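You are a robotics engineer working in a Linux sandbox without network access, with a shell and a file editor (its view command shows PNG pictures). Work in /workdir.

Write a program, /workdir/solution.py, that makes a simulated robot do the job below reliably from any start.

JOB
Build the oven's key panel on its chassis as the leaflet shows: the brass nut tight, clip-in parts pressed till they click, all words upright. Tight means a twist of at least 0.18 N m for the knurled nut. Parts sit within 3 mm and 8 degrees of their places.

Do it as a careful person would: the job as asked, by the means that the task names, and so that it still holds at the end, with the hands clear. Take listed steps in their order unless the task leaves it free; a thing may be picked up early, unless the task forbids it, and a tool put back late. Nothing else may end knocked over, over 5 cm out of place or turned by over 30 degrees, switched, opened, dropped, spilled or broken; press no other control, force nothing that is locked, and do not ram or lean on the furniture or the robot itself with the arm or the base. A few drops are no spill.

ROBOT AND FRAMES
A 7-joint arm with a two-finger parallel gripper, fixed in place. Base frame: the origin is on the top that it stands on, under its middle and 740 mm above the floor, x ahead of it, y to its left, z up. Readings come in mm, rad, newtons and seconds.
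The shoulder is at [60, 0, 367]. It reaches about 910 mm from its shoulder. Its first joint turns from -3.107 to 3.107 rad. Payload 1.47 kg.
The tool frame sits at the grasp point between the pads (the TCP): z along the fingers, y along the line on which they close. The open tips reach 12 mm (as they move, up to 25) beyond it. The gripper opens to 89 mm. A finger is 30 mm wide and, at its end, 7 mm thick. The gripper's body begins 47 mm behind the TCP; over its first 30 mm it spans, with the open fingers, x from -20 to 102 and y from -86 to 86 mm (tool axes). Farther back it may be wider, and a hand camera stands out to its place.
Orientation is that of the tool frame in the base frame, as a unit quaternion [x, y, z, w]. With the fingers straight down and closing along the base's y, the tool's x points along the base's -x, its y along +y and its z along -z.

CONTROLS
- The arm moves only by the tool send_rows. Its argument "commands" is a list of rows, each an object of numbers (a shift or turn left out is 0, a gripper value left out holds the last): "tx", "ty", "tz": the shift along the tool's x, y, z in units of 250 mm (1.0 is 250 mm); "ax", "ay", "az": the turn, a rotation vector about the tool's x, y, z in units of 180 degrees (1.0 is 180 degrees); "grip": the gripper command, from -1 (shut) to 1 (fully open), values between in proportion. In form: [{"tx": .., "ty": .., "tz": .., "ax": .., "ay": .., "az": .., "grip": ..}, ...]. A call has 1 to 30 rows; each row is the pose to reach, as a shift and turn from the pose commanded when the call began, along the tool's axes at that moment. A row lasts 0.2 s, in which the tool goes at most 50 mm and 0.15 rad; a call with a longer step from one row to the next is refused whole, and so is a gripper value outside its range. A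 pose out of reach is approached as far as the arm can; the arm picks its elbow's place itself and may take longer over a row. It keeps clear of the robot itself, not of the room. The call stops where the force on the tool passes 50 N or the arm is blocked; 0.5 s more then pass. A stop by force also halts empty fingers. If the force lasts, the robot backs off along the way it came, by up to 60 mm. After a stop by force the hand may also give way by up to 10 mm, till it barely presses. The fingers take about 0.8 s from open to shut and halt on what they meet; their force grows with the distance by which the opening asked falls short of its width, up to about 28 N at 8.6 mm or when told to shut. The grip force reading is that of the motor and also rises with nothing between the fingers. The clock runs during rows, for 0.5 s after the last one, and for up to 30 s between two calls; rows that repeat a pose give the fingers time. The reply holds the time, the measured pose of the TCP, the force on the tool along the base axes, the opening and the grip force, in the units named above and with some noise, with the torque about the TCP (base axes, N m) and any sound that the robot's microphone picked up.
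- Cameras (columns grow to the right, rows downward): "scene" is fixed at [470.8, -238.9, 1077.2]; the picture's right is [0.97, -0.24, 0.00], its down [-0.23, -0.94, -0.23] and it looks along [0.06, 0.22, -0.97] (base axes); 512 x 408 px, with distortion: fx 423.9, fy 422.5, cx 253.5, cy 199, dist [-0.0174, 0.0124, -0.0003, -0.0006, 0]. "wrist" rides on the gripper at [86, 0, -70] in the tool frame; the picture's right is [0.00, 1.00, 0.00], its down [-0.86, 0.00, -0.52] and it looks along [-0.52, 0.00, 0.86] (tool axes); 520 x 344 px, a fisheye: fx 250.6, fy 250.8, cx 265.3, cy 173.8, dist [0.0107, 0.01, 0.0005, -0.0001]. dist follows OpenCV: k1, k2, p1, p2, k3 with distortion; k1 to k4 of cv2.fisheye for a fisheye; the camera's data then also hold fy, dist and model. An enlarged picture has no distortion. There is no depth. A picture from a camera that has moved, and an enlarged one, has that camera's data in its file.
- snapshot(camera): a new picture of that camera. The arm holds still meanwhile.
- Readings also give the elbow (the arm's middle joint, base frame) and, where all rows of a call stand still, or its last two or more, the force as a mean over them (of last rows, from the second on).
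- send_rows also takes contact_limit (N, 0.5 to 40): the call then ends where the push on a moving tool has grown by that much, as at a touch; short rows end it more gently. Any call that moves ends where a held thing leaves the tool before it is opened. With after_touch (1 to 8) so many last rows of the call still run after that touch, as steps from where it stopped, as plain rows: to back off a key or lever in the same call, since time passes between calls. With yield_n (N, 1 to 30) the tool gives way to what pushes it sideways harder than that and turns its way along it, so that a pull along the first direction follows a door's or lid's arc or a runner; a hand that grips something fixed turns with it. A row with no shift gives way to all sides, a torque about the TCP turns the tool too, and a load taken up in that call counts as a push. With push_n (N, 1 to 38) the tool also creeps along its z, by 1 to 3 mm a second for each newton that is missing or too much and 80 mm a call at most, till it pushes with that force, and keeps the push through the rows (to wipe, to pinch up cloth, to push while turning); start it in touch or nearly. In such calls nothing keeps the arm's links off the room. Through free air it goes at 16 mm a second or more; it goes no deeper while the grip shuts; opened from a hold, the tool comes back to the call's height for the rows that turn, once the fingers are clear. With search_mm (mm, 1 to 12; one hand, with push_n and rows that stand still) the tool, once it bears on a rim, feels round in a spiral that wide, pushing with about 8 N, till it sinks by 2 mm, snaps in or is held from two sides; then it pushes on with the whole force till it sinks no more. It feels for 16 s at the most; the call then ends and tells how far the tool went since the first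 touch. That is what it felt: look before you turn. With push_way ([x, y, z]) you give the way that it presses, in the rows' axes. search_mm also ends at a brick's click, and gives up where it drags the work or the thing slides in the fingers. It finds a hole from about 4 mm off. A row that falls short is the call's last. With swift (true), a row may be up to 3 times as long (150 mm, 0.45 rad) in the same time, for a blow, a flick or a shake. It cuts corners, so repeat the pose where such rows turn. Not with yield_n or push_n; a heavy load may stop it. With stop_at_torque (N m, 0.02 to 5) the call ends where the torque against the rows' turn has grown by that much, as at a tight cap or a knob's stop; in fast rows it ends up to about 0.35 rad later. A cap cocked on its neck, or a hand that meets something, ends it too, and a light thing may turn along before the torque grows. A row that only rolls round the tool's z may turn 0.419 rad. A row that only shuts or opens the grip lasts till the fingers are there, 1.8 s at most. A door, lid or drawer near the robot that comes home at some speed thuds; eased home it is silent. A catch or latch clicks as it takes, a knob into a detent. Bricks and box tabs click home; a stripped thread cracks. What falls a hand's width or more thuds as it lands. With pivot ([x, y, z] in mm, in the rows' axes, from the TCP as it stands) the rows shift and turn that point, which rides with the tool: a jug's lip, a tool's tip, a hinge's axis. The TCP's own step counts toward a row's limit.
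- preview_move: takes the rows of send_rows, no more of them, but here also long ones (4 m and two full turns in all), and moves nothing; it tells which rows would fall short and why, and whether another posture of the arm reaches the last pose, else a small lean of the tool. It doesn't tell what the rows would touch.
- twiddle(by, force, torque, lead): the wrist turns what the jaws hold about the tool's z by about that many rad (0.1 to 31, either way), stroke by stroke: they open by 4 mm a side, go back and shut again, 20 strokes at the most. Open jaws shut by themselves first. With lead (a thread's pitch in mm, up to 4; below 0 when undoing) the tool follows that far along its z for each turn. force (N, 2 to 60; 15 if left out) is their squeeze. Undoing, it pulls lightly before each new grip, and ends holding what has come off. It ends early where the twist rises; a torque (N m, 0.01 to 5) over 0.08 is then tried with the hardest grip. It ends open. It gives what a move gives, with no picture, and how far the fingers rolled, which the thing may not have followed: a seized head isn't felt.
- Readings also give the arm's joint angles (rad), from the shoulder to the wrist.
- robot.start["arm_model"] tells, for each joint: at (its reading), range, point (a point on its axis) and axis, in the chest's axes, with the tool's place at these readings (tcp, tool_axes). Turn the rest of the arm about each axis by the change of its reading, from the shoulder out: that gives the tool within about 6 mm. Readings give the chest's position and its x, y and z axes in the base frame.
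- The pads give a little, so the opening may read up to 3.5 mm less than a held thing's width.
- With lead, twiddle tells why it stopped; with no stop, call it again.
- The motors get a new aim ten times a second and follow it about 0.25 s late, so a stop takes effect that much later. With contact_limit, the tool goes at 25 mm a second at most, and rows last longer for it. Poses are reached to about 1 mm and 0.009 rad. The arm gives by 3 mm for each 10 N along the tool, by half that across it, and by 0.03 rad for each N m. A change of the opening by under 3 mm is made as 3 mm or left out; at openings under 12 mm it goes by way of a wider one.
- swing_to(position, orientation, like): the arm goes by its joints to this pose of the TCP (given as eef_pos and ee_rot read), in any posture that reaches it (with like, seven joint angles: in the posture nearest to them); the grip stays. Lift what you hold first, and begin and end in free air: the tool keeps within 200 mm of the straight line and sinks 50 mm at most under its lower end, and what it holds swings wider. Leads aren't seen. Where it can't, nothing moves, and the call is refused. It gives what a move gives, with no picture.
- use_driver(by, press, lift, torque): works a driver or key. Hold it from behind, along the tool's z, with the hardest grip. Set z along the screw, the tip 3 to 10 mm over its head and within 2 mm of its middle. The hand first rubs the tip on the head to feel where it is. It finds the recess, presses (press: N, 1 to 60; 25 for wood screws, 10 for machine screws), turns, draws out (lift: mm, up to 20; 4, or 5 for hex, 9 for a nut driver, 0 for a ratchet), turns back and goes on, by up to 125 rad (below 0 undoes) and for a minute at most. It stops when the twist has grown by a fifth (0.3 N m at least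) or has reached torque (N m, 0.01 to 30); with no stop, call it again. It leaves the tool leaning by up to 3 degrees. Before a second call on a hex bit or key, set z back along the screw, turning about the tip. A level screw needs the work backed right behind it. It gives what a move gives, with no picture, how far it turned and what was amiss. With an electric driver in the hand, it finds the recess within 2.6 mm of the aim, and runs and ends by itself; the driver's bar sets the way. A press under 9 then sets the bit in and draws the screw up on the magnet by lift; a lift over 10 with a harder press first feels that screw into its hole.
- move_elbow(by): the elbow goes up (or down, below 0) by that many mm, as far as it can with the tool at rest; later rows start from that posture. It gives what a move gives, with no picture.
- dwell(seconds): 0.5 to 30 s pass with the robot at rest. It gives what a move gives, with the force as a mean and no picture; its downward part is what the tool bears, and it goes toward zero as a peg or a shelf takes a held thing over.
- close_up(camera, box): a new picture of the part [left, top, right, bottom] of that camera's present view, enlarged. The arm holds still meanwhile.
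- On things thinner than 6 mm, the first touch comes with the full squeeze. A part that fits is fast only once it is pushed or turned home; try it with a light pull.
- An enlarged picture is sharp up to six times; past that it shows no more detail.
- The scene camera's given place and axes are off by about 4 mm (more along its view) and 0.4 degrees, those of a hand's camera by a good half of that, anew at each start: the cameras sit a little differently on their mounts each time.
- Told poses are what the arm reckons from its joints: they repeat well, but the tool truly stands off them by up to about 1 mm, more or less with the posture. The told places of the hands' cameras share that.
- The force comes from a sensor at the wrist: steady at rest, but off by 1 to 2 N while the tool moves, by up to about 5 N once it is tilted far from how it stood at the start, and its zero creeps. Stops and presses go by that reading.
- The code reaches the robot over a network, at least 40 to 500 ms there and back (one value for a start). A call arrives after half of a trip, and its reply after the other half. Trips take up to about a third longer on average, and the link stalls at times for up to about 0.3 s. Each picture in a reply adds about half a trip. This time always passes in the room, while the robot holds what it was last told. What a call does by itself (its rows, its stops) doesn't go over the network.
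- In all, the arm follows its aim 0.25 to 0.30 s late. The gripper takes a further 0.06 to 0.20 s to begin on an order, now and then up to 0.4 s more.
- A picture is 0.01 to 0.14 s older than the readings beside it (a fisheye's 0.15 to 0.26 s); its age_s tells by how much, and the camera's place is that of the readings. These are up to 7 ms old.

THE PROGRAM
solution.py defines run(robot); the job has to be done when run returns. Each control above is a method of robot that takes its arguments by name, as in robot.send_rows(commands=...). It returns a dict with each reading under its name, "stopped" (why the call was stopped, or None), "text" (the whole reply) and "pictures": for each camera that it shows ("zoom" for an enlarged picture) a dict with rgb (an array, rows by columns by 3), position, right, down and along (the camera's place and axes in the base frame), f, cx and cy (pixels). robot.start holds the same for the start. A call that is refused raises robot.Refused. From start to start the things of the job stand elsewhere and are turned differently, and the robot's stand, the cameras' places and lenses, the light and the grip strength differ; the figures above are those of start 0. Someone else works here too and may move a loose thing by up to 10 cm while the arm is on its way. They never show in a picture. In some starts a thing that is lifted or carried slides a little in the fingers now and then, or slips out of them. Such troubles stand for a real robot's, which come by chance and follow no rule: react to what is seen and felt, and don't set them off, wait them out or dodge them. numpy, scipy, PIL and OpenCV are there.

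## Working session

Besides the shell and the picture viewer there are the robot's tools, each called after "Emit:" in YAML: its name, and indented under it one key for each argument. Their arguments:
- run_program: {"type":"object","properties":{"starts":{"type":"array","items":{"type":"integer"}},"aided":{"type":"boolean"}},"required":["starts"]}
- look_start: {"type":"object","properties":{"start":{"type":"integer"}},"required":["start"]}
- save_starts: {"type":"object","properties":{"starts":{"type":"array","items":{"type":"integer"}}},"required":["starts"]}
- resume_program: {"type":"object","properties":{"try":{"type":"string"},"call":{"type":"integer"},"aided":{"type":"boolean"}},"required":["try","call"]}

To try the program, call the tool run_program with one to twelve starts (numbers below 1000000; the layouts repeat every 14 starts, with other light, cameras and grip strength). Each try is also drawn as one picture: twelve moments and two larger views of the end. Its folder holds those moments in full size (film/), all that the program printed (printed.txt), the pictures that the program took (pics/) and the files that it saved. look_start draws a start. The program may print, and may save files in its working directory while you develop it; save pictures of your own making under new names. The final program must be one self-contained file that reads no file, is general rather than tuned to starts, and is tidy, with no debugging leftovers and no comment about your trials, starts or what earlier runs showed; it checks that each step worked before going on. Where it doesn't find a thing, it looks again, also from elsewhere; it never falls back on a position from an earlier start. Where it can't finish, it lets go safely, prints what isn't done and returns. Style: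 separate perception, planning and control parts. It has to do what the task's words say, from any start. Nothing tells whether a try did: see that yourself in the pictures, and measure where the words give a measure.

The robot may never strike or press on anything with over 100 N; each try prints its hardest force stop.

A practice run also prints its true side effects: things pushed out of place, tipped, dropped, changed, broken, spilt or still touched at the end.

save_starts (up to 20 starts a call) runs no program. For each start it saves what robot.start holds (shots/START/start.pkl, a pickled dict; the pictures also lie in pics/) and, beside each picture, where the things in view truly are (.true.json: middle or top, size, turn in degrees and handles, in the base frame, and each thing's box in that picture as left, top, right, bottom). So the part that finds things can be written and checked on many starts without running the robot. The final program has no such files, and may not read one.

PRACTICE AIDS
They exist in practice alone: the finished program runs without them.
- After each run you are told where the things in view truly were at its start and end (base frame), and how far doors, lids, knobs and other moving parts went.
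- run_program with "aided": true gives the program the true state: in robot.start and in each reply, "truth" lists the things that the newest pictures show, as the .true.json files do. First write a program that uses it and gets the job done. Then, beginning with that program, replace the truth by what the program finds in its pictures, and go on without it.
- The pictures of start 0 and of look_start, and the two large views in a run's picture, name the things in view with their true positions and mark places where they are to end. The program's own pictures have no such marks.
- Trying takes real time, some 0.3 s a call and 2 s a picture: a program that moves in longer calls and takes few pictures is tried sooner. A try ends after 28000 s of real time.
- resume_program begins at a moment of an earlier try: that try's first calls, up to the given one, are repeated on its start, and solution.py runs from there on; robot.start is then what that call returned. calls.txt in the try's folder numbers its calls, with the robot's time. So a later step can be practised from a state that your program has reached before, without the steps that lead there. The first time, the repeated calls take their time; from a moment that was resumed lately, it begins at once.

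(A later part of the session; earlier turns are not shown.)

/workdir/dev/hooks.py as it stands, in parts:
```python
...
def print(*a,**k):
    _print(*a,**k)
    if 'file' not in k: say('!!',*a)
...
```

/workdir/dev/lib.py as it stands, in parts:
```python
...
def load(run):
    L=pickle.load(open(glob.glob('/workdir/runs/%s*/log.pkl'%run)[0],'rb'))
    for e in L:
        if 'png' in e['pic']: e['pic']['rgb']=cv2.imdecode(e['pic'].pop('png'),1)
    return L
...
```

View /workdir/v/a.png

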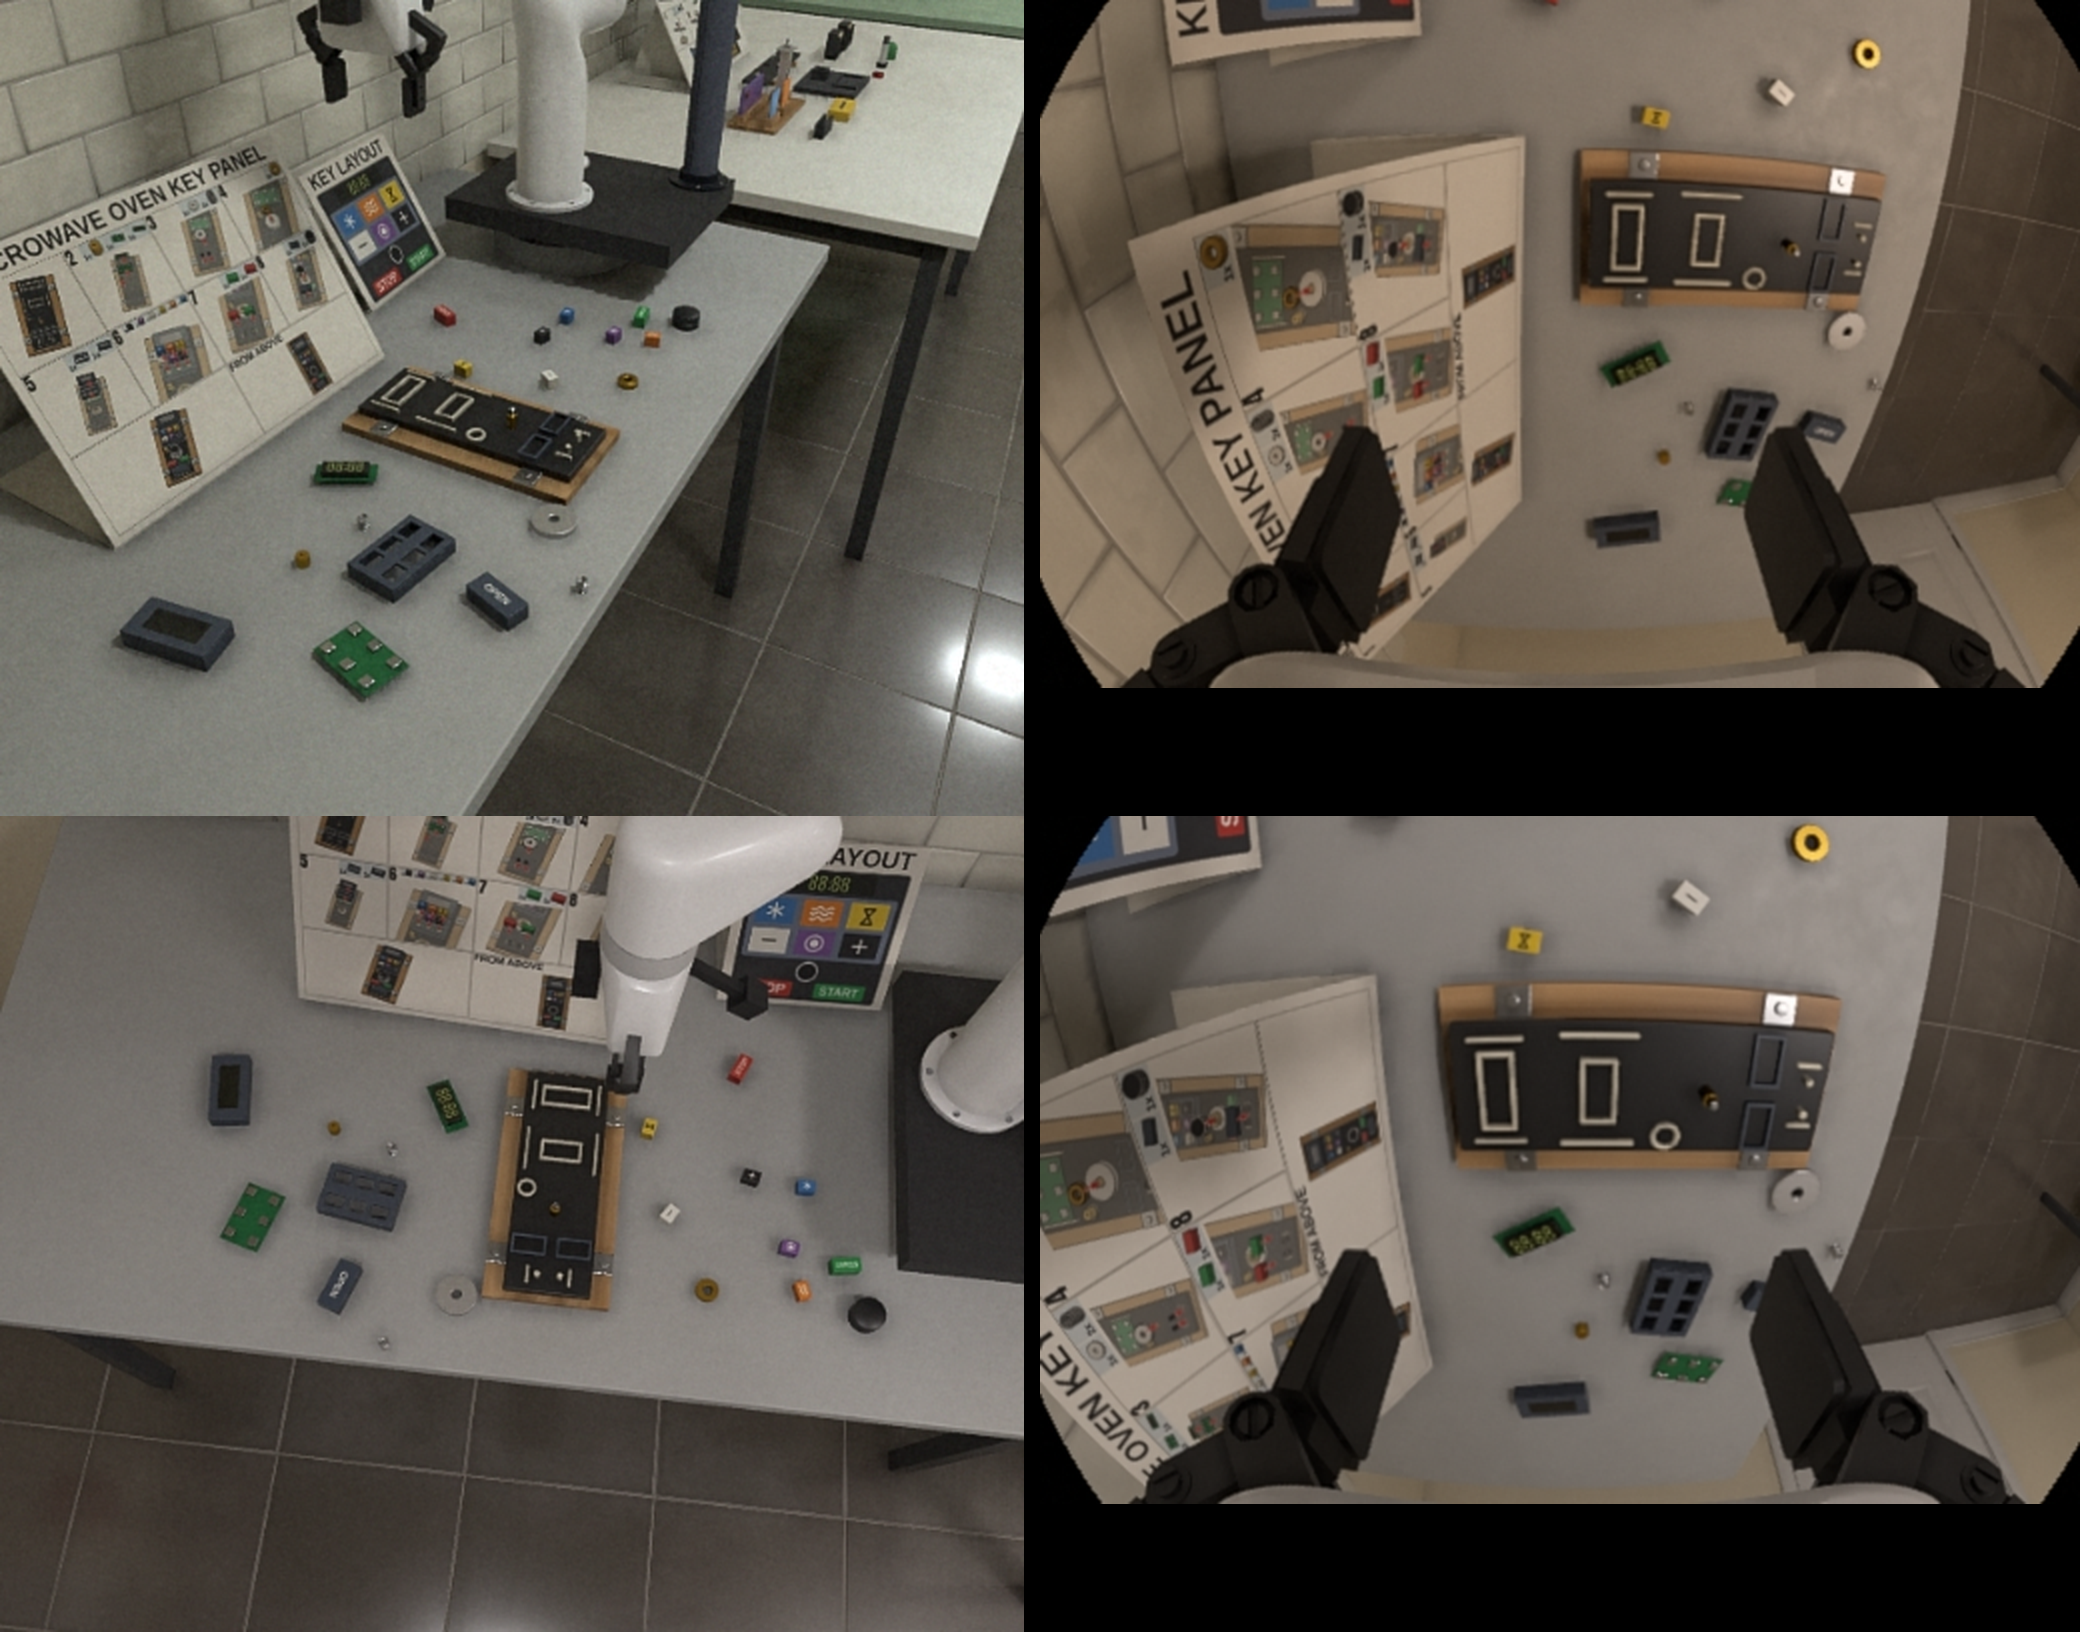

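```bash
cd /workdir && cat src/52_plan.py
```

```text
STANDOFF = 75.0    # how far back along the fingers a reach begins and ends
CARRY_HEIGHT = 30.0    # of a carried part over the table; the tallest loose part passes under it


def clearance(things, points, pads, reach=12.0, floor=True):
    """For each row of points, how far it keeps from the things, less each point's pad; reach at the most."""
    pads = np.broadcast_to(pads, points.shape[:-1])
    gaps = np.minimum(points[..., 2] - pads + 3.0 if floor else pads + reach, reach)
    grow, low, high = reach + pads.max(), points.min((0, 1)), points.max((0, 1))
    for shape, place in things:
        corners = apply(place, box_corners(*shape.bounds))
        first, last = corners.min(0) - grow, corners.max(0) + grow
        if (first < high).all() and (last > low).all():
            near = points[..., 2] < last[2]
            near[near] = ((points[near] > first) & (points[near] < last)).all(-1)
            if near.any():
                gaps[near] = np.minimum(gaps[near], shape.gap(apply(inverse(place), points[near])) - pads[near])
    return gaps.min(-1)


@lru_cache(maxsize=None)
def hand_points(opening, step):
    """Points over the hand, each with the room that it needs."""
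    fingers, palm = finger_shape(opening).skin(step), palm_shape(opening).skin(20.0)
    return np.r_[fingers, palm], np.r_[np.zeros(len(fingers)), np.full(len(palm), 4.0)]


@lru_cache(maxsize=None)
def tip_points(opening):
    """Points round the ends of the fingers."""
    sides = (opening / 2, opening / 2 + 7, -opening / 2, -opening / 2 - 7)
    return np.array(list(itertools.product(np.linspace(-15, 15, 7), sides, [tip_reach(opening)])))


def carried(tools, points):
    return points @ tools[:, :3, :3].transpose(0, 2, 1) + tools[:, None, :3, 3]


def backed(tool, by):
    return tool @ pose((0, 0, -by))


@dataclass
class Grasp:
    place: np.ndarray            # the part's pose
    hold: np.ndarray             # the tool's pose in the part's frame
    widths: tuple                # the least and the most that the shut jaws may read
    opening: float
    direct: bool                 # the part can be fitted as it is held
    cost: float
    landing: tuple = (np.eye(4), np.eye(4))    # on a spot of the table: its pose as it is let go, and then at rest
    joints: np.ndarray = None    # of the arm at the standoff

    @property
    def tool(self):
        return self.place @ self.hold

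    @property
    def parting(self):
        """The opening that lets the part go on the table."""
        return min(self.widths[1] + 9, FULL_OPENING)


def hold_on(body, across, pitch, offset, tips):
    """A hold across the body's width (0) or length (1), or None where the pads would get too little of it."""
    width, length = body.size[1 - across], body.size[across]
    turn = tool_pose((0, 0, 0), across * np.pi / 2, pitch)
    tip = tip_reach(width)
    height = tips - apply(turn, [(-15, 0, tip), (15, 0, tip)])[:, 2].min()
    pad = apply(turn, list(itertools.product(np.arange(-14, 15.0), [0], tip - np.arange(2.5, 25)))) + height * UP
    pad = pad[pad[:, 2] < body.deck][:, [across, 2]]
    if len(pad) == 0:
        return None
    middle = pad[:, 0].mean() - offset
    bite = pad[np.abs(pad[:, 0] - middle) < (1.5 if body.round else length / 2 - 2)]
    if len(bite) < (8 if body.round else 24) or np.ptp(bite[:, 1]) < 2.0:
        return None
    return shifted(turn, height * UP - middle * heading(across * np.pi / 2))


def settled(hold):
    """A hold as it is once the pads have turned the part square to them and centred it."""
    hold = flat_pose(0, 0, 0, -wrap(np.arctan2(hold[1, 1], hold[0, 1]), np.pi / 2)) @ hold
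    return hold @ pose((0, inverse(hold)[1, 3] + 4 * hold[2, 1], 0))


@lru_cache(maxsize=None)
def holds_for(body):
    """The ways to hold a body: (hold, least and most width between the pads, whether it suits the fitting, cost)."""
    holds = []
    heights = sorted({body.tips, 2.0, max(body.deck - 5.5, 2.0)})
    for across, pitch, offset, tips in itertools.product(
            (0,) if body.round else (0, 1), (0, 15, 25, 35, 45, 55, -12, -20),
            (0, -4, 4, -8, 8, -12, 12, -16, 16), heights):
        width, hold = body.size[1 - across], hold_on(body, across, np.radians(pitch), offset, tips)
        if hold is None or width > FULL_OPENING - 4:
            continue
        suits = across == 0 and pitch == 0 and abs(offset) <= 4 and tips >= body.tips
        cost = 0.3 * abs(offset) + abs(pitch) / 12 + 0.5 * across + (0.4 * (tips - body.tips) if suits else 0.15 * tips)
        holds.append((hold, (width, width), suits, cost))
        if offset == 0 and tips == 2.0 and width > 20:
            holds += [(*askew, False, cost + extra) for *askew, extra in askew_holds(body, hold, across)]
    return holds


def askew_holds(body, hold, across):
    """For tight corners: the hand leans towards one finger, or is turned against the part's sides."""
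    width = body.size[1 - across]
    tip = tip_reach(width)
    twists = (0,) if body.round else (0, 15, -15, 30, -30)
    for lean, twist in itertools.product(np.radians((0, 7, -7)), np.radians(twists)):
        span = (width + 30 * abs(np.sin(twist))) / np.cos(twist) + 12 * abs(lean)
        bites = abs(lean) * (span + 10) < body.size[2] - 7
        bites = bites and (span * abs(np.sin(twist)) + 30 < max(body.size[:2]) or not twist)
        if (lean or twist) and bites and span < FULL_OPENING - 4:
            leaning = hold @ pose((0, 0, tip), (lean, 0, 0)) @ pose((0, 0, -tip))
            leaning = shifted(leaning, abs(lean) * (span / 2 + 10) * UP)
            yield flat_pose(0, 0, 0, twist) @ leaning, (body.head[1 - across], span), 40 * abs(lean) + 12 * abs(twist)


def landings(body, held):
    """Ways to put down a body that lies so in the tool frame: (its pose as it is let go, as it comes to lie, cost).

    It may be let go on an edge, if it is sure to fall from there on one of its faces.
    """
    for pitch in np.radians(np.arange(-30, 63, 4)):
        let_go = body.on_ground(tool_pose((0, 0, 0), 0, pitch) @ held)
        lying = body.on_face(let_go)
        rising = np.abs(let_go[2, :3])
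        _, beside, face = np.argsort(rising)
        tilt, tipping = np.arccos(min(rising[face], 1.0)), np.arctan2(body.size[beside], body.size[face])
        if tilt < np.clip(tipping - 0.11, 0.06, 0.6):
            quarter_turns = 1 - round(lying[2, 2])
            yield let_go, lying, 25 * quarter_turns + 8 * (tilt / tipping) ** 2 + 4 * tilt + 2 * abs(pitch)


def rescues(body, place, axis, side):
    """Grasps of a body that lies any way round, with the jaws closing along one of its axes."""
    width, across = body.size[axis], side * place[:3, axis]
    face = body.centre + grid(max(body.size) * 0.6, 1.0, np.delete(np.eye(3), axis, 0))
    face = face[np.all([body.solid.gap(face + np.eye(3)[axis] * by * (width / 2 - 0.3)) < 0 for by in (-1, 1)], axis=0)]
    if len(face) == 0 or width > FULL_OPENING - 4:
        return
    for pitch in np.radians(np.arange(-25, 58, 5)):
        turn = tool_pose(apply(place, body.centre), np.arctan2(across[0], -across[1]), 0, -np.arcsin(across[2]))
        turn = turn @ pose(turn=(0, pitch, 0))
        held = inverse(turn) @ place
        contact = apply(held, face)[:, ::2]
        depths = contact[:, 1].min() + 4.5 * 1.12 ** np.arange(15)
        tips = np.array(list(itertools.product(np.arange(-18, 19, 2.0), depths)))
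        from_tips = contact - tips[:, None]
        bite = ((np.abs(from_tips[..., 0]) < 14) & (from_tips[..., 1] < -2.5)).sum(1)
        ends = box_corners((-15, -width / 2 - 9, 0), (15, width / 2 + 9, 0))[::2]
        corners = np.insert(tips, 1, 0, axis=1)[:, None] + ends
        costs, ways = np.full(len(tips), np.inf), [None] * len(tips)
        for *landing, cost in landings(body, held):
            better = (apply(landing[0] @ inverse(held), corners)[..., 2].min(1) > 1.0) & (cost < costs)
            costs[better], ways = cost, [landing if new else old for new, old in zip(better, ways)]
        costs += 100 / np.maximum(bite, 1) + 0.05 * np.abs(tips[:, 0]) + 2 * abs(pitch) + 4 * abs(across[2])
        for index in np.nonzero((bite >= 10) & (apply(turn, corners)[..., 2].min(1) > 1.2) & (costs < np.inf))[0]:
            hold = inverse(held) @ pose((tips[index, 0], 0, tips[index, 1] - tip_reach(width)))
            for gap, gap_cost in ((4, 0), (2, 1.5)):
                yield Grasp(place, hold, (width, width + 1), min(width + 2 * gap, FULL_OPENING), False,
                            costs[index] + gap_cost, ways[index])


class Planner:
    REGRASP_COST = 10.0
    EASY_ROOM = 3.5

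    def __init__(self, kinematics, scene):
        self.kinematics, self.scene = kinematics, scene

    def hand_room(self, tool, opening, things, backs=(0, 12, 28, 50, STANDOFF)):
        """The least clearance of the hand on its way along the fingers to a pose."""
        points, pads = hand_points(round(opening), 3.5)
        return clearance(things, carried(np.array([backed(tool, by) for by in backs]), points), pads).min()

    def arm_room(self, joints, opening, things, load=()):
        """The clearance of the hand, its load and the forearm for rows of joint angles."""
        tools, centres, _ = self.kinematics.forward(joints)
        points, pads = hand_points(round(opening), 8.0)
        points, pads = np.r_[points, np.reshape(load, (-1, 3))], np.r_[pads, np.zeros(len(load))]
        ends = [centres[:, 3], centres[:, 5], tools[:, :3, 3] - 150 * tools[:, :3, 2]]
        links = np.stack([a + (b - a) * share for a, b in zip(ends, ends[1:]) for share in (0.25, 0.5, 0.75, 1)], 1)
        return np.minimum(clearance(things, carried(tools, points), pads), clearance(things, links, np.full(8, 55.0)))

    def reachable(self, tools, choices=None):
        """Joint angles at the standoffs of tool poses, and the first posture (or -1) that goes on to each pose."""
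        ends = np.reshape([(backed(tool, STANDOFF), tool) for tool in tools], (-1, 2, 4, 4))
        found, postures = np.zeros((len(ends), 7)), np.full(len(ends), -1)
        for posture, (_, kept) in enumerate(self.kinematics.POSTURES[:choices]):
            within_radius = 330 if kept == 4 else 760 if posture else np.inf
            left = (postures < 0) & (np.linalg.norm(ends[:, 1, :2, 3], axis=1) < within_radius)
            if left.any():
                joints, within = self.kinematics.solve(ends[left], posture)
                found[left] = joints[::2]
                smooth = np.abs(joints[::2] - joints[1::2]).max(1) < 1.0
                postures[left] = np.where(within[::2] & within[1::2] & smooth, posture, -1)
        return found, postures

    def suits_seat(self, part, hold, width):
        """Whether a part held so can be put home and let go, even if the hand is a little off along the part."""
        tool, things = self.scene.seat(part) @ hold, self.scene.things(part)
        return all(self.hand_room(tool @ pose((off, 0, 0)), opening, things, (0,)) > 0.6
                   for off in (-2, 2) for opening in (width, width + RELEASE))

    def grasps(self, part, place):
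        """Every grasp of a part at a pose, before the room and the arm's reach are considered."""
        body = part.body
        if not stands(place):
            turns = np.arange(0, np.pi, np.pi / 12) if body.round else (0,)
            for turn, axis, side in itertools.product(turns, range(3), (1, -1)):
                turned = body.tidied(place) @ flat_pose(0, 0, 0, turn)
                if abs(turned[2, axis]) < 0.55 and not (body.round and (axis == 0 or axis == 2 and turn)):
                    yield from rescues(body, turned, axis, side)
            return
        turns = np.arange(0, 2 * np.pi, np.pi / 12) - yaw_of(place) if body.round else (0, np.pi)
        for hold, widths, suits, cost in holds_for(body):
            suits = suits and self.suits_seat(part, hold, widths[0])
            for turn, (gap, gap_cost) in itertools.product(turns, ((5, 0), (3, 0.7), (1.8, 2))):
                turned = flat_pose(0, 0, 0, turn)
                direct = suits and not (part.worded and turn)
                frames = (place, turned @ hold) if part.worded else (place @ turned, hold)
                yield Grasp(*frames, widths, min(widths[1] + 2 * gap, FULL_OPENING), direct,
                            cost + gap_cost + self.REGRASP_COST * (not direct))

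    def grasp(self, part, joints_now, biases=(), spare=0.8):
        """The best grasp of a loose part; biases are (tool pose, cost) pairs for grasps turned like that pose."""
        things, best = self.scene.things(part), None
        grasps = list(self.grasps(part, self.scene.loose[part]))
        for grasp, (tool, cost) in itertools.product(grasps, biases):
            grasp.cost += cost * (np.vdot(tool[:3, :3], grasp.tool[:3, :3]) > 1 + 2 * np.cos(0.2))
        grasps.sort(key=lambda grasp: grasp.cost)
        for first in range(0, len(grasps), 150):
            if best and grasps[first].cost > best.cost:
                break
            batch = grasps[first:first + 150]
            tips = np.array([apply(grasp.tool, tip_points(round(grasp.opening))) for grasp in batch])
            batch = list(itertools.compress(batch, clearance(things, tips, 0.0, 2.0) > spare))
            for grasp, joints, posture in zip(batch, *self.reachable([grasp.tool for grasp in batch])):
                grasp.joints = joints
                grasp.cost += 0.5 * np.abs(joints - joints_now).max() + 2 * np.clip(abs(joints[4]) - 0.8, 0, 1)
                grasp.cost += (posture > 0) * (1 + self.REGRASP_COST * grasp.direct)
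                grasp.direct &= posture == 0
                beaten = best and grasp.cost >= best.cost
                if posture < 0 or beaten or self.hand_room(grasp.tool, grasp.opening, things, (0,)) < spare:
                    continue
                room = min(self.hand_room(grasp.tool, grasp.opening, things),
                           self.arm_room(joints[None], grasp.opening, things)[0])
                grasp.cost += max(4.0 - room, 0) ** 2
                letting_go = grasp.landing[0] @ grasp.hold
                lands = grasp.direct or self.hand_room(letting_go, grasp.parting, [], (0,)) > self.EASY_ROOM
                if room > spare and lands and (not best or grasp.cost < best.cost):
                    best = grasp
        return best

    def rest_spots(self, part, grasp, near):
        """Free spots of the table for a held part; the best are near and let it be taken next the way it is fitted."""
        scene, (let_go, lying) = self.scene, grasp.landing
        things, radius = scene.things(part), np.hypot(*part.body.size[:2]) / 2
        spots = np.array(list(itertools.product(np.arange(-270, 271, 15.0), np.arange(-165, 141, 15.0), [0])))
        across = np.sign(spots[:, 0]) != np.sign(apply(inverse(scene.chassis), near)[0])
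        spots = apply(scene.chassis, spots) * (1, 1, 0)
        room = clearance(things, spots[:, None] + UP * [[6], [106]], np.zeros(2), 200.0, floor=False) - radius
        awkward = np.abs(np.linalg.norm(spots[:, :2] - self.kinematics.points[0, :2], axis=1) - 490) - 120
        costs = np.linalg.norm(spots - near, axis=1) / 100 + 2 * across
        costs += np.maximum(awkward, 0) / 20 - np.minimum(room, 35) / 12
        following = (after for after in sorted(self.grasps(part, lying), key=lambda after: after.cost)
                     if self.hand_room(after.tool, after.opening, []) > self.EASY_ROOM)
        following = list(itertools.islice(following, 1 if stands(lying) else 12))
        tool, others = let_go @ grasp.hold, []
        turns = yaw_of(grasp.tool) - yaw_of(tool) + np.pi / 6 * np.array(sorted(range(-5, 7), key=abs))
        free = (room > 10) & (scene.from_edge(spots) > 60)
        for spot in spots[free][np.argsort(costs[free])]:
            frames = np.array([flat_pose(*spot, turn) for turn in turns])
            for frame in itertools.compress(frames, self.easy(frames @ tool, itertools.repeat(grasp.parting), things)):
                afters = [frame @ after.tool for after in following]
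                if any(self.easy(afters, [after.opening for after in following], things)):
                    yield frame
                else:
                    others.append(frame)
        yield from others

    def rest_spot(self, part, grasp, joints, start, blocked):
        """Where to set a held part down, away from blocked points and if possible at the end of a low path; or None."""
        spots = (spot for spot in self.rest_spots(part, grasp, start[:3, 3] * (1, 1, 0))
                 if all(np.linalg.norm(spot[:3, 3] - point) > 50 for point in blocked))
        first = None
        for spot in itertools.islice(spots, 24):
            goal = shifted(spot @ grasp.landing[0], CARRY_HEIGHT * UP)
            if self.carry(part, grasp, joints, start, goal, vias=1) is not None:
                return spot
            first = spot if first is None else first
        return first

    def easy(self, tools, openings, things):
        """For one tool pose after the other, whether it is reached with room to spare and without a twisted wrist."""
        for tool, opening, joints, posture in zip(tools, openings, *self.reachable(tools, 1)):
            roll, spin = (1.65, 2.85) if tool[2, 2] > -0.8 else (1.0, 2.4)
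            yield (posture == 0 and joints[3] > 0.95 and abs(joints[4]) < roll and abs(joints[6]) < spin
                   and self.hand_room(tool, opening, things) > self.EASY_ROOM
                   and self.arm_room(joints[None], opening, things)[0] > self.EASY_ROOM)

    def vias(self, part, start, goal, count):
        """Points to go by, the best first: ways that are short and pass little over things or near the table's edge."""
        vias = list(itertools.product(np.arange(-300, 301, 25.0), np.arange(-175, 151, 25.0), [0]))
        vias = np.r_[apply(self.scene.chassis, vias), [(start + goal) / 2]] * (1, 1, 0)
        shares, costs = (np.arange(10)[:, None] + 0.5) / 10, 0
        for end in (start * (1, 1, 0), goal * (1, 1, 0)):
            points = (vias[:, None] + shares * (end - vias[:, None])).reshape(-1, 3)
            columns = points[:, None] + UP * [[6], [85]]
            gaps = clearance(self.scene.things(part), columns, part.body.size[1] / 2, floor=False)
            risk = 2.5 * np.clip(1 - gaps / 12, 0, 1) + 4 * np.clip(1 - self.scene.from_edge(points) / 70, 0, 1)
            costs = costs + np.linalg.norm(end - vias, axis=1) * (1 + risk.reshape(len(vias), -1).mean(1))
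        for _ in range(count):
            via = vias[np.argmin(costs)]
            costs = costs + 1000 * (np.linalg.norm(vias - via, axis=1) < 55)
            yield via

    def low_path(self, part, grasp, start, via, goal, turn, at_via):
        """Tool poses that take a held part by a via, just over what is on the way, turning it before or at the via."""
        body, centre = part.body, lambda place: apply(place, part.body.centre) * (1, 1, 0)
        tilt = turn_of(inverse(start) @ flat_pose(0, 0, 0, -turn) @ goal)
        stops = [(centre(start), 0), (via, 0 if at_via else 1), (via, 1), (centre(goal), 1)]
        places = [start]
        for (a, first), (b, last) in zip(stops, stops[1:]):
            angle = (last - first) * (abs(turn) + np.linalg.norm(tilt))
            count = int(np.ceil(max(np.linalg.norm(b - a) / 24, angle / 0.135)))
            for share in np.arange(1, count + 1) / max(count, 1):
                done = first + share * (last - first)
                lying = body.on_ground(flat_pose(0, 0, 0, done * turn) @ start @ pose(turn=done * tilt))
                places.append(shifted(lying, a + share * (b - a) + CARRY_HEIGHT * UP))
        places[0] = shifted(body.on_ground(start), centre(start) + CARRY_HEIGHT * UP)
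        points = np.r_[body.skin(), apply(grasp.hold, hand_points(round(grasp.widths[0]), 8.0)[0])]
        lifts = np.arange(0, 56, 5.0)
        tried = carried(np.array([shifted(place, lift * UP) for place in places for lift in lifts]), points)
        gaps = clearance(self.scene.things(part, fixtures=False), tried, 0.0, floor=False)
        clear = gaps.reshape(len(places), -1) > 7.5
        needed = ndimage.maximum_filter1d(np.where(clear.any(1), lifts[np.argmax(clear, 1)], lifts[-1]), 3)
        needed[0] = max(needed[0], start[2, 3] - places[0][2, 3])
        needed[-1] = max(needed[-1], goal[2, 3] - places[-1][2, 3])
        return np.array([shifted(place, lift * UP) for place, lift in zip(places, needed)] + [goal]) @ grasp.hold

    def carry(self, part, grasp, joints, start, goal, vias=6):
        """A low path for a held part that the arm can follow from its present joint angles, or None."""
        things, load = self.scene.things(part), apply(inverse(grasp.hold), part.body.skin())
        turn = wrap(np.arctan2(*(goal @ grasp.hold)[1::-1, 1]) - np.arctan2(*(start @ grasp.hold)[1::-1, 1]))
        for via, at_via in itertools.product(self.vias(part, start[:3, 3], goal[:3, 3], vias), (False, True)):
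            for way in (turn, turn - 2 * np.pi * np.sign(turn)):
                path = self.low_path(part, grasp, start, via, goal, way, at_via)
                angles = self.kinematics.trace(path, joints)
                if angles is not None:
                    room = self.arm_room(np.r_[joints[None], angles], grasp.widths[0], things, load)
                    if room[1:-1].min() > min(room[0] - 1, 5):
                        return path
                    break
        return None

    def raised(self, joints):
        """Joint angles for a few places above the tool, some of them drawn towards the middle of the arm's reach."""
        tool = self.kinematics.forward(joints[None])[0][0]
        out = np.r_[tool[:2, 3] - self.kinematics.points[0, :2], 0]
        goals = [shifted(tool, up * UP + unit(out) * np.clip(470 - np.linalg.norm(out), -by, by))
                 for up, by in ((60, 0), (90, 50), (130, 110), (140, 0), (220, 200), (240, 0))]
        found, within = self.kinematics.follow(np.array(goals), np.tile(joints, (len(goals), 1)))
        return [[]] + [[angles] for angles in found[within]]

    def route(self, start, goal, opening, things, load=()):
        """Rows of joint angles that lead from the start to the goal, clear of the things."""
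        middle = list(self.kinematics.solve(tool_pose(apply(self.scene.chassis, (0, -60, 280)), 0.0))[0])
        ways = [first + between + last
                for between in ([], middle) for first in self.raised(start) for last in self.raised(goal)]
        best = (-6.0, None)
        for way in sorted(ways, key=len):
            ends = np.array([start, *way, goal])
            path = np.concatenate([np.linspace(a, b, int(np.abs(b - a).max() / 0.06) + 2)
                                   for a, b in zip(ends, ends[1:])])
            room = self.arm_room(path, opening, things, load)
            heights = self.kinematics.forward(path)[0][:, 2, 3]
            sag = min(heights[0], heights[-1], 150.0) - heights.min()
            spare = room.min() - min(room[0], room[-1], 10.0) - max(sag - 8, 0) / 8
            if spare > best[0] and room.min() > min(room[0], room[-1], 0.0) - 1:
                best = (spare, ends[1:])
            if spare > -1.0:
                break
        return best[1]
```

```bash
cd /workdir; python3 - <<'E'
import json,pickle,numpy as np
d=json.load(open('shots/24/pics/000_scene.true.json')); print(str(d)[:500])
st=pickle.load(open('shots/24/start.pkl','rb')); print(st['arm_model']['range'])
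for s in (24,38,52,66,80,94,108):
    st=pickle.load(open(f'shots/{s}/start.pkl','rb')); print(s,st['eef_pos'],st['joint angles'],np.round(st['pictures']['scene']['position']))
E
```

```text
{'time_s': 0.0, 'things': [{'name': 'scale ring', 'centre': [598.0, 277.0, 4.0], 'size': [46.0, 46.0, 8.0], 'yaw': 169.0, 'tilt': 0, 'foot_top_z': [0.0, 8.0], 'box': [265, 252, 288, 270]}, {'name': 'coil spring', 'centre': [668.0, 341.0, 7.0], 'size': [11.0, 11.0, 14.0], 'yaw': -51.0, 'tilt': 0, 'foot_top_z': [0.0, 14.0], 'box': [288, 288, 294, 297]}, {'name': 'coil spring', 'centre': [694.0, 114.0, 7.0], 'size': [11.0, 11.0, 14.0], 'yaw': -144.0, 'tilt': 0, 'foot_top_z': [0.0, 14.0], 'box': [17
[[-3.05433, 3.05433], [-2.02458, 2.05949], [-3.05433, 3.05433], [-0.05236, 3.15905], [-3.05433, 3.05433], [-1.65806, 3.10669], [-3.05433, 3.05433]]
24 [452.9, -10.6, 348.4] [1.367, -0.773, -1.094, 2.208, -0.681, 1.403, -2.587] [1279.  590.  651.]
38 [454.7, 85.4, 268.1] [1.557, -0.499, -1.253, 2.347, -0.555, 1.038, -2.491] [ 516.  556. 1088.]
52 [492.9, -204.7, 259.6] [-0.323, 0.108, -0.122, 2.114, 0.017, 0.92, 2.688] [ 552.  406. 1102.]
66 [452.7, -97.7, 333.5] [-1.763, -0.887, 1.171, 2.19, 0.803, 1.449, 2.234] [1368.  520.  537.]
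80 [368.1, 134.0, 343.3] [1.079, -0.567, -0.565, 2.429, -0.312, 1.222, -2.442] [1428.  493.  369.]
94 [436.1, 166.7, 332.3] [1.236, -0.272, -0.757, 2.229, -0.206, 1.122, -2.555] [1161.  593.  801.]
108 [209.1, 296.5, 333.8] [0.983, -0.48, 0.108, 2.473, 0.054, 1.148, -2.086] [ 513.  506. 1106.]
```

Emit:
run_program:
  starts: [24,38]

```text
start 24: the program ran to its end; ended at 1058 s after 483 calls; force stops 0; side effects: none; picture: runs/028_start24/film.png
truly, at the start (base frame, mm): scale ring middle [598.0, 277.0, 4.0], turned 169.0 degrees; coil spring middle [668.0, 341.0, 7.0], turned -51.0 degrees; coil spring middle [694.0, 114.0, 7.0], turned -144.0 degrees; display board middle [637.0, 52.0, 8.0], turned 119.0 degrees; display cover middle [893.0, 62.0, 10.0], turned 99.0 degrees; switch board middle [837.0, 214.0, 6.0], turned -106.0 degrees; key frame middle [718.0, 177.0, 9.0], turned 171.0 degrees; thaw key cap middle [219.0, 109.0, 8.0], turned -179.0 degrees; power key cap middle [221.0, 232.0, 8.0], turned -72.0 degrees; timer key cap middle [401.0, 55.0, 8.0], turned -101.0 degrees; minus key cap middle [371.0, 159.0, 8.0], turned 55.0 degrees; plate key cap middle [236.0, 184.0, 8.0], turned -9.0 degrees; plus key cap middle [281.0, 103.0, 8.0], turned -13.0 degrees; round beeper middle [764.0, 95.0, 7.0], turned -163.0 degrees; knurled nut middle [324.0, 241.0, 5.0], turned -59.0 degrees; timer knob middle [150.0, 252.0, 11.0], turned 9.0 degrees
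truly, at the end (base frame, mm): scale ring middle [500.0, 177.0, 28.0], turned 93.0 degrees; display cover middle [500.0, 35.0, 34.0], turned -180.0 degrees; key frame middle [500.0, 103.0, 33.0], turned 0.0 degrees; thaw key cap middle [526.0, 88.0, 44.0], turned 0.0 degrees; power key cap middle [500.0, 88.0, 44.0], turned 0.0 degrees; timer key cap middle [474.0, 88.0, 44.0], turned 0.0 degrees; minus key cap middle [526.0, 117.0, 44.0], turned 180.0 degrees; plate key cap middle [500.0, 117.0, 44.0], turned 180.0 degrees; plus key cap middle [474.0, 117.0, 44.0], turned 180.0 degrees; round beeper middle [534.0, 151.0, 31.0], turned 2.0 degrees; timer knob middle [500.0, 177.0, 43.0], turned 99.0 degrees; stop key cap middle [525.0, 218.0, 33.0], turned 180.0 degrees; start key cap middle [475.0, 218.0, 33.0], turned 180.0 degrees; open button middle [500.0, 251.0, 33.0], turned 180.0 degrees; leaflet middle [622.0, -157.0, 133.0], turned 177.0 degrees
The key panel is built.

start 38: the program ran to its end; ended at 916 s after 466 calls; force stops 0; side effects: none; picture: runs/028_start38/film.png
truly, at the start (base frame, mm): scale ring middle [598.0, 277.0, 4.0], turned 169.0 degrees; coil spring middle [668.0, 341.0, 7.0], turned -51.0 degrees; coil spring middle [694.0, 114.0, 7.0], turned -144.0 degrees; display board middle [637.0, 52.0, 8.0], turned 119.0 degrees; display cover middle [893.0, 62.0, 10.0], turned 99.0 degrees; switch board middle [837.0, 214.0, 6.0], turned -106.0 degrees; key frame middle [718.0, 177.0, 9.0], turned 171.0 degrees; thaw key cap middle [219.0, 109.0, 8.0], turned -179.0 degrees; power key cap middle [221.0, 232.0, 8.0], turned -72.0 degrees; timer key cap middle [401.0, 55.0, 8.0], turned -101.0 degrees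; minus key cap middle [371.0, 159.0, 8.0], turned 55.0 degrees; plate key cap middle [236.0, 184.0, 8.0], turned -9.0 degrees; plus key cap middle [281.0, 103.0, 8.0], turned -13.0 degrees; round beeper middle [764.0, 95.0, 7.0], turned -163.0 degrees; knurled nut middle [324.0, 241.0, 5.0], turned -59.0 degrees; timer knob middle [150.0, 252.0, 11.0], turned 9.0 degrees
truly, at the end (base frame, mm): scale ring middle [500.0, 177.0, 28.0], turned 109.0 degrees; display cover middle [500.0, 35.0, 34.0], turned -180.0 degrees; key frame middle [500.0, 103.0, 33.0], turned 0.0 degrees; thaw key cap middle [526.0, 88.0, 44.0], turned 0.0 degrees; power key cap middle [500.0, 88.0, 44.0], turned 0.0 degrees; timer key cap middle [474.0, 88.0, 44.0], turned 0.0 degrees; minus key cap middle [526.0, 117.0, 44.0], turned 180.0 degrees; plate key cap middle [500.0, 117.0, 44.0], turned 180.0 degrees; plus key cap middle [474.0, 117.0, 44.0], turned -180.0 degrees; round beeper middle [534.0, 151.0, 31.0], turned 16.0 degrees; timer knob middle [500.0, 177.0, 43.0], turned 99.0 degrees; stop key cap middle [525.0, 218.0, 33.0], turned 180.0 degrees; start key cap middle [475.0, 218.0, 33.0], turned -180.0 degrees; open button middle [500.0, 251.0, 33.0], turned -180.0 degrees; leaflet middle [622.0, -157.0, 133.0], turned 177.0 degrees
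The key panel is built.
```

```bash
cd /workdir && for d in runs/028_*; do echo "$(basename $d) snaps $(grep -c 'heard: snap' $d/trace.txt) other-sounds $(grep 'heard:' $d/trace.txt | grep -vc 'heard: snap') torque $(grep -c 'rose to the torque' $d/trace.txt)"; done; grep -E '^corr|survey|== state|^grasp|carry |REFUSED|reach|!!' runs/028_start24/trace.txt | grep -v send_rows | cut -c1-190; grep -c swing_to runs/028_start24/trace.txt; grep -E 'reach|joint' runs/028_start24/trace.txt | cut -c1-330 | head
```

```text
028_start24 snaps 15 other-sounds 0 torque 1
028_start38 snaps 15 other-sounds 0 torque 1
corr [-0.42  0.74 -1.13] [ 0.02 -0.08 -0.02] chassis [499.33 137.09  24.  ] [  -0.14   -0.08 -180.  ]
 23 close_up #6 survey/scan 
 24 close_up #7 survey/scan 
 27 close_up #8 survey/scan 
 28 close_up #9 survey/scan 
 31 close_up #10 survey/scan 
 32 close_up #11 survey/scan 
 35 close_up #12 survey/scan 
 36 close_up #13 survey/scan 
 39 close_up #14 survey/scan 
 40 close_up #15 survey/scan 
 43 close_up #16 survey/scan 
 44 close_up #17 survey/scan 
 47 close_up #18 survey/scan 
 48 close_up #19 survey/scan 
 51 close_up #20 survey/scan 
 52 close_up #21 survey/scan 
survey: missing []
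== state 0 beeper call 52
grasp beeper direct True cost -3.9 open 24 [ 0.14  1.18  0.    0.83 -0.    1.13 -0.13]
  carry (30, '239 mm', 'top 40') [ 0.13  1.31  0.    0.77 -0.    1.06 -0.13]
== state 1 switch board call 73
grasp switch board direct False cost 13.4 open 82 [ 0.4   1.11  0.    1.3  -1.74  0.55  2.21]
  carry (12, '232 mm', 'top 30') [ 0.31  1.39  0.05  0.89 -1.62  0.51  1.96]
grasp switch board direct True cost -4.0 open 57 [0.   1.02 0.   1.15 0.   0.98 2.37]
  carry (49, '307 mm', 'top 45') [ 0.02  1.15 -0.03  1.1   0.04  0.9   2.35]
== state 2 display board call 104
grasp display board direct True cost -3.9 open 38 [ 0.09  0.68  0.    1.77  0.    0.69 -1.98]
  carry None [ 0.06  0.81  0.03  1.74 -0.05  0.59 -1.95]
  carry None [ 0.07  0.65  0.02  1.77 -0.03  0.72 -1.97]
== state 3 scale ring call 128
grasp scale ring direct True cost -4.0 open 56 [ 0.48  0.76  0.    1.64  0.    0.75 -2.66]
  carry (18, '201 mm', 'top 60') [ 0.46  0.88  0.02  1.61 -0.03  0.65 -2.65]
== state 4 left spring call 145
grasp left spring direct True cost -4.0 open 21 [ 0.51  1.1   0.    0.99 -0.    1.06 -1.06]
  carry (20, '199 mm', 'top 45') [ 0.51  1.22  0.01  0.95 -0.01  0.98 -1.06]
== state 5 right spring call 163
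grasp right spring direct True cost -4.0 open 21 [ 0.18  0.86  0.    1.41  0.    0.86 -1.92]
  carry (14, '250 mm', 'top 50') [ 0.16  0.98  0.03  1.39 -0.04  0.77 -1.89]
== state 6 knurled nut call 180
grasp knurled nut direct True cost -3.9 open 35.5 [ 0.74  0.16  0.    2.65  0.    0.33 -2.66]
  carry (11, '194 mm', 'top 60') [ 0.73  0.39  0.01  2.62 -0.01  0.13 -2.65]
== state 7 key frame call 201
grasp key frame direct True cost -4.0 open 68 [ 0.27  1.02  0.    1.14 -0.    0.98  0.41]
  carry (36, '233 mm', 'top 45') [ 0.27  1.14 -0.01  1.1   0.01  0.9   0.41]
== state 8 display cover call 220
grasp display cover direct False cost 15.3 open 89.0 [ 0.17  1.17  0.    1.19  1.36 -0.02 -1.34]
  carry (15, '224 mm', 'top 30') [ 0.25  1.54 -0.33  0.71  1.06  0.2  -0.75]
grasp display cover direct True cost -4.0 open 54 [ 0.1   0.75  0.    1.62  0.    0.77 -2.66]
  carry None [ 0.07  0.88  0.03  1.59 -0.04  0.67 -2.64]
  carry None [ 0.06  0.72  0.05  1.62 -0.04  0.8  -2.63]
== state 9 blue cap call 254
grasp blue cap direct False cost 7.4 open 24 [ 0.51 -0.16  0.    3.01  0.21  0.49  0.3 ]
  carry (10, '188 mm', 'top 30') [0.49 0.18 0.16 2.99 0.6  0.17 0.04]
grasp blue cap direct True cost -3.9 open 24 [0.7  0.18 0.   2.58 0.   0.38 0.69]
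  carry (31, '241 mm', 'top 51') [0.69 0.39 0.01 2.56 0.   0.19 0.69]
== state 10 orange cap call 284
grasp orange cap direct True cost -2.7 open 24 [ 0.98 -0.06  0.    2.91  0.    0.29 -0.92]
  carry (17, '325 mm', 'top 60') [ 0.87  0.26  0.02  2.86 -0.33  0.03 -0.67]
== state 11 yellow cap call 302
grasp yellow cap direct True cost -2.0 open 20 [ 0.17  0.1   0.    2.7   0.    0.34 -1.2 ]
  carry (20, '86 mm', 'top 60') [ 0.17  0.34  0.01  2.66 -0.02  0.14 -1.19]
== state 12 white cap call 320
grasp white cap direct True cost -3.9 open 24 [ 0.47  0.11  0.    2.69  0.    0.35 -0.49]
  carry (24, '161 mm', 'top 51') [ 0.43  0.34  0.03  2.66 -0.06  0.14 -0.45]
== state 13 purple cap call 338
grasp purple cap direct True cost -2.7 open 24 [ 0.8  -0.14  0.    3.    0.    0.28  0.96]
  carry (38, '270 mm', 'top 60') [ 0.8   0.22 -0.    2.96 -0.   -0.04  0.96]
== state 14 black cap call 357
grasp black cap direct True cost 6.0 open 24 [ 0.43 -0.17  0.    3.03  0.    0.28  0.65]
  carry (35, '191 mm', 'top 60') [ 0.44  0.2  -0.04  2.99 -0.1  -0.06  0.73]
== state 15 START key call 376
grasp START key direct False cost 7.5 open 26 [ 0.93 -0.08  0.    2.92  0.34  0.47  0.48]
  carry (10, '159 mm', 'top 30') [0.94 0.23 0.14 2.89 0.74 0.21 0.2 ]
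grasp START key direct True cost -3.9 open 26 [0.87 0.18 0.   2.59 0.   0.38 0.73]
  carry (29, '185 mm', 'top 40') [ 0.86  0.39  0.    2.56 -0.01  0.19  0.74]
== state 16 STOP key call 405
grasp STOP key direct False cost 7.5 open 26 [-0.02 -0.08  0.    2.94 -0.49  0.42 -0.69]
  carry (14, '255 mm', 'top 30') [-0.04  0.24 -0.15  2.85 -1.04  0.19 -0.28]
grasp STOP key direct True cost -3.9 open 26 [0.61 0.16 0.   2.61 0.   0.37 2.1 ]
  carry (44, '160 mm', 'top 50') [ 0.62  0.38 -0.01  2.58  0.    0.18  2.1 ]
== state 17 OPEN key call 434
grasp OPEN key direct False cost 7.6 open 36 [ 0.33  1.01  0.    1.22  0.3   0.77 -1.11]
  carry (8, '125 mm', 'top 30') [ 0.34  1.18  0.03  1.07  0.26  0.74 -1.08]
grasp OPEN key direct True cost -4.0 open 36 [ 0.33  0.74  0.    1.63  0.    0.77 -0.91]
  carry (22, '154 mm', 'top 50') [ 0.31  0.87  0.02  1.61 -0.03  0.67 -0.9 ]
== state 18 timer knob call 462
grasp timer knob direct True cost -3.9 open 46 [ 1.23 -0.09  0.    2.96  0.    0.27 -0.34]
  carry (30, '358 mm', 'top 61') [ 1.21  0.25 -0.01  2.92 -0.12 -0.03 -0.26]
!! The key panel is built.
42
```

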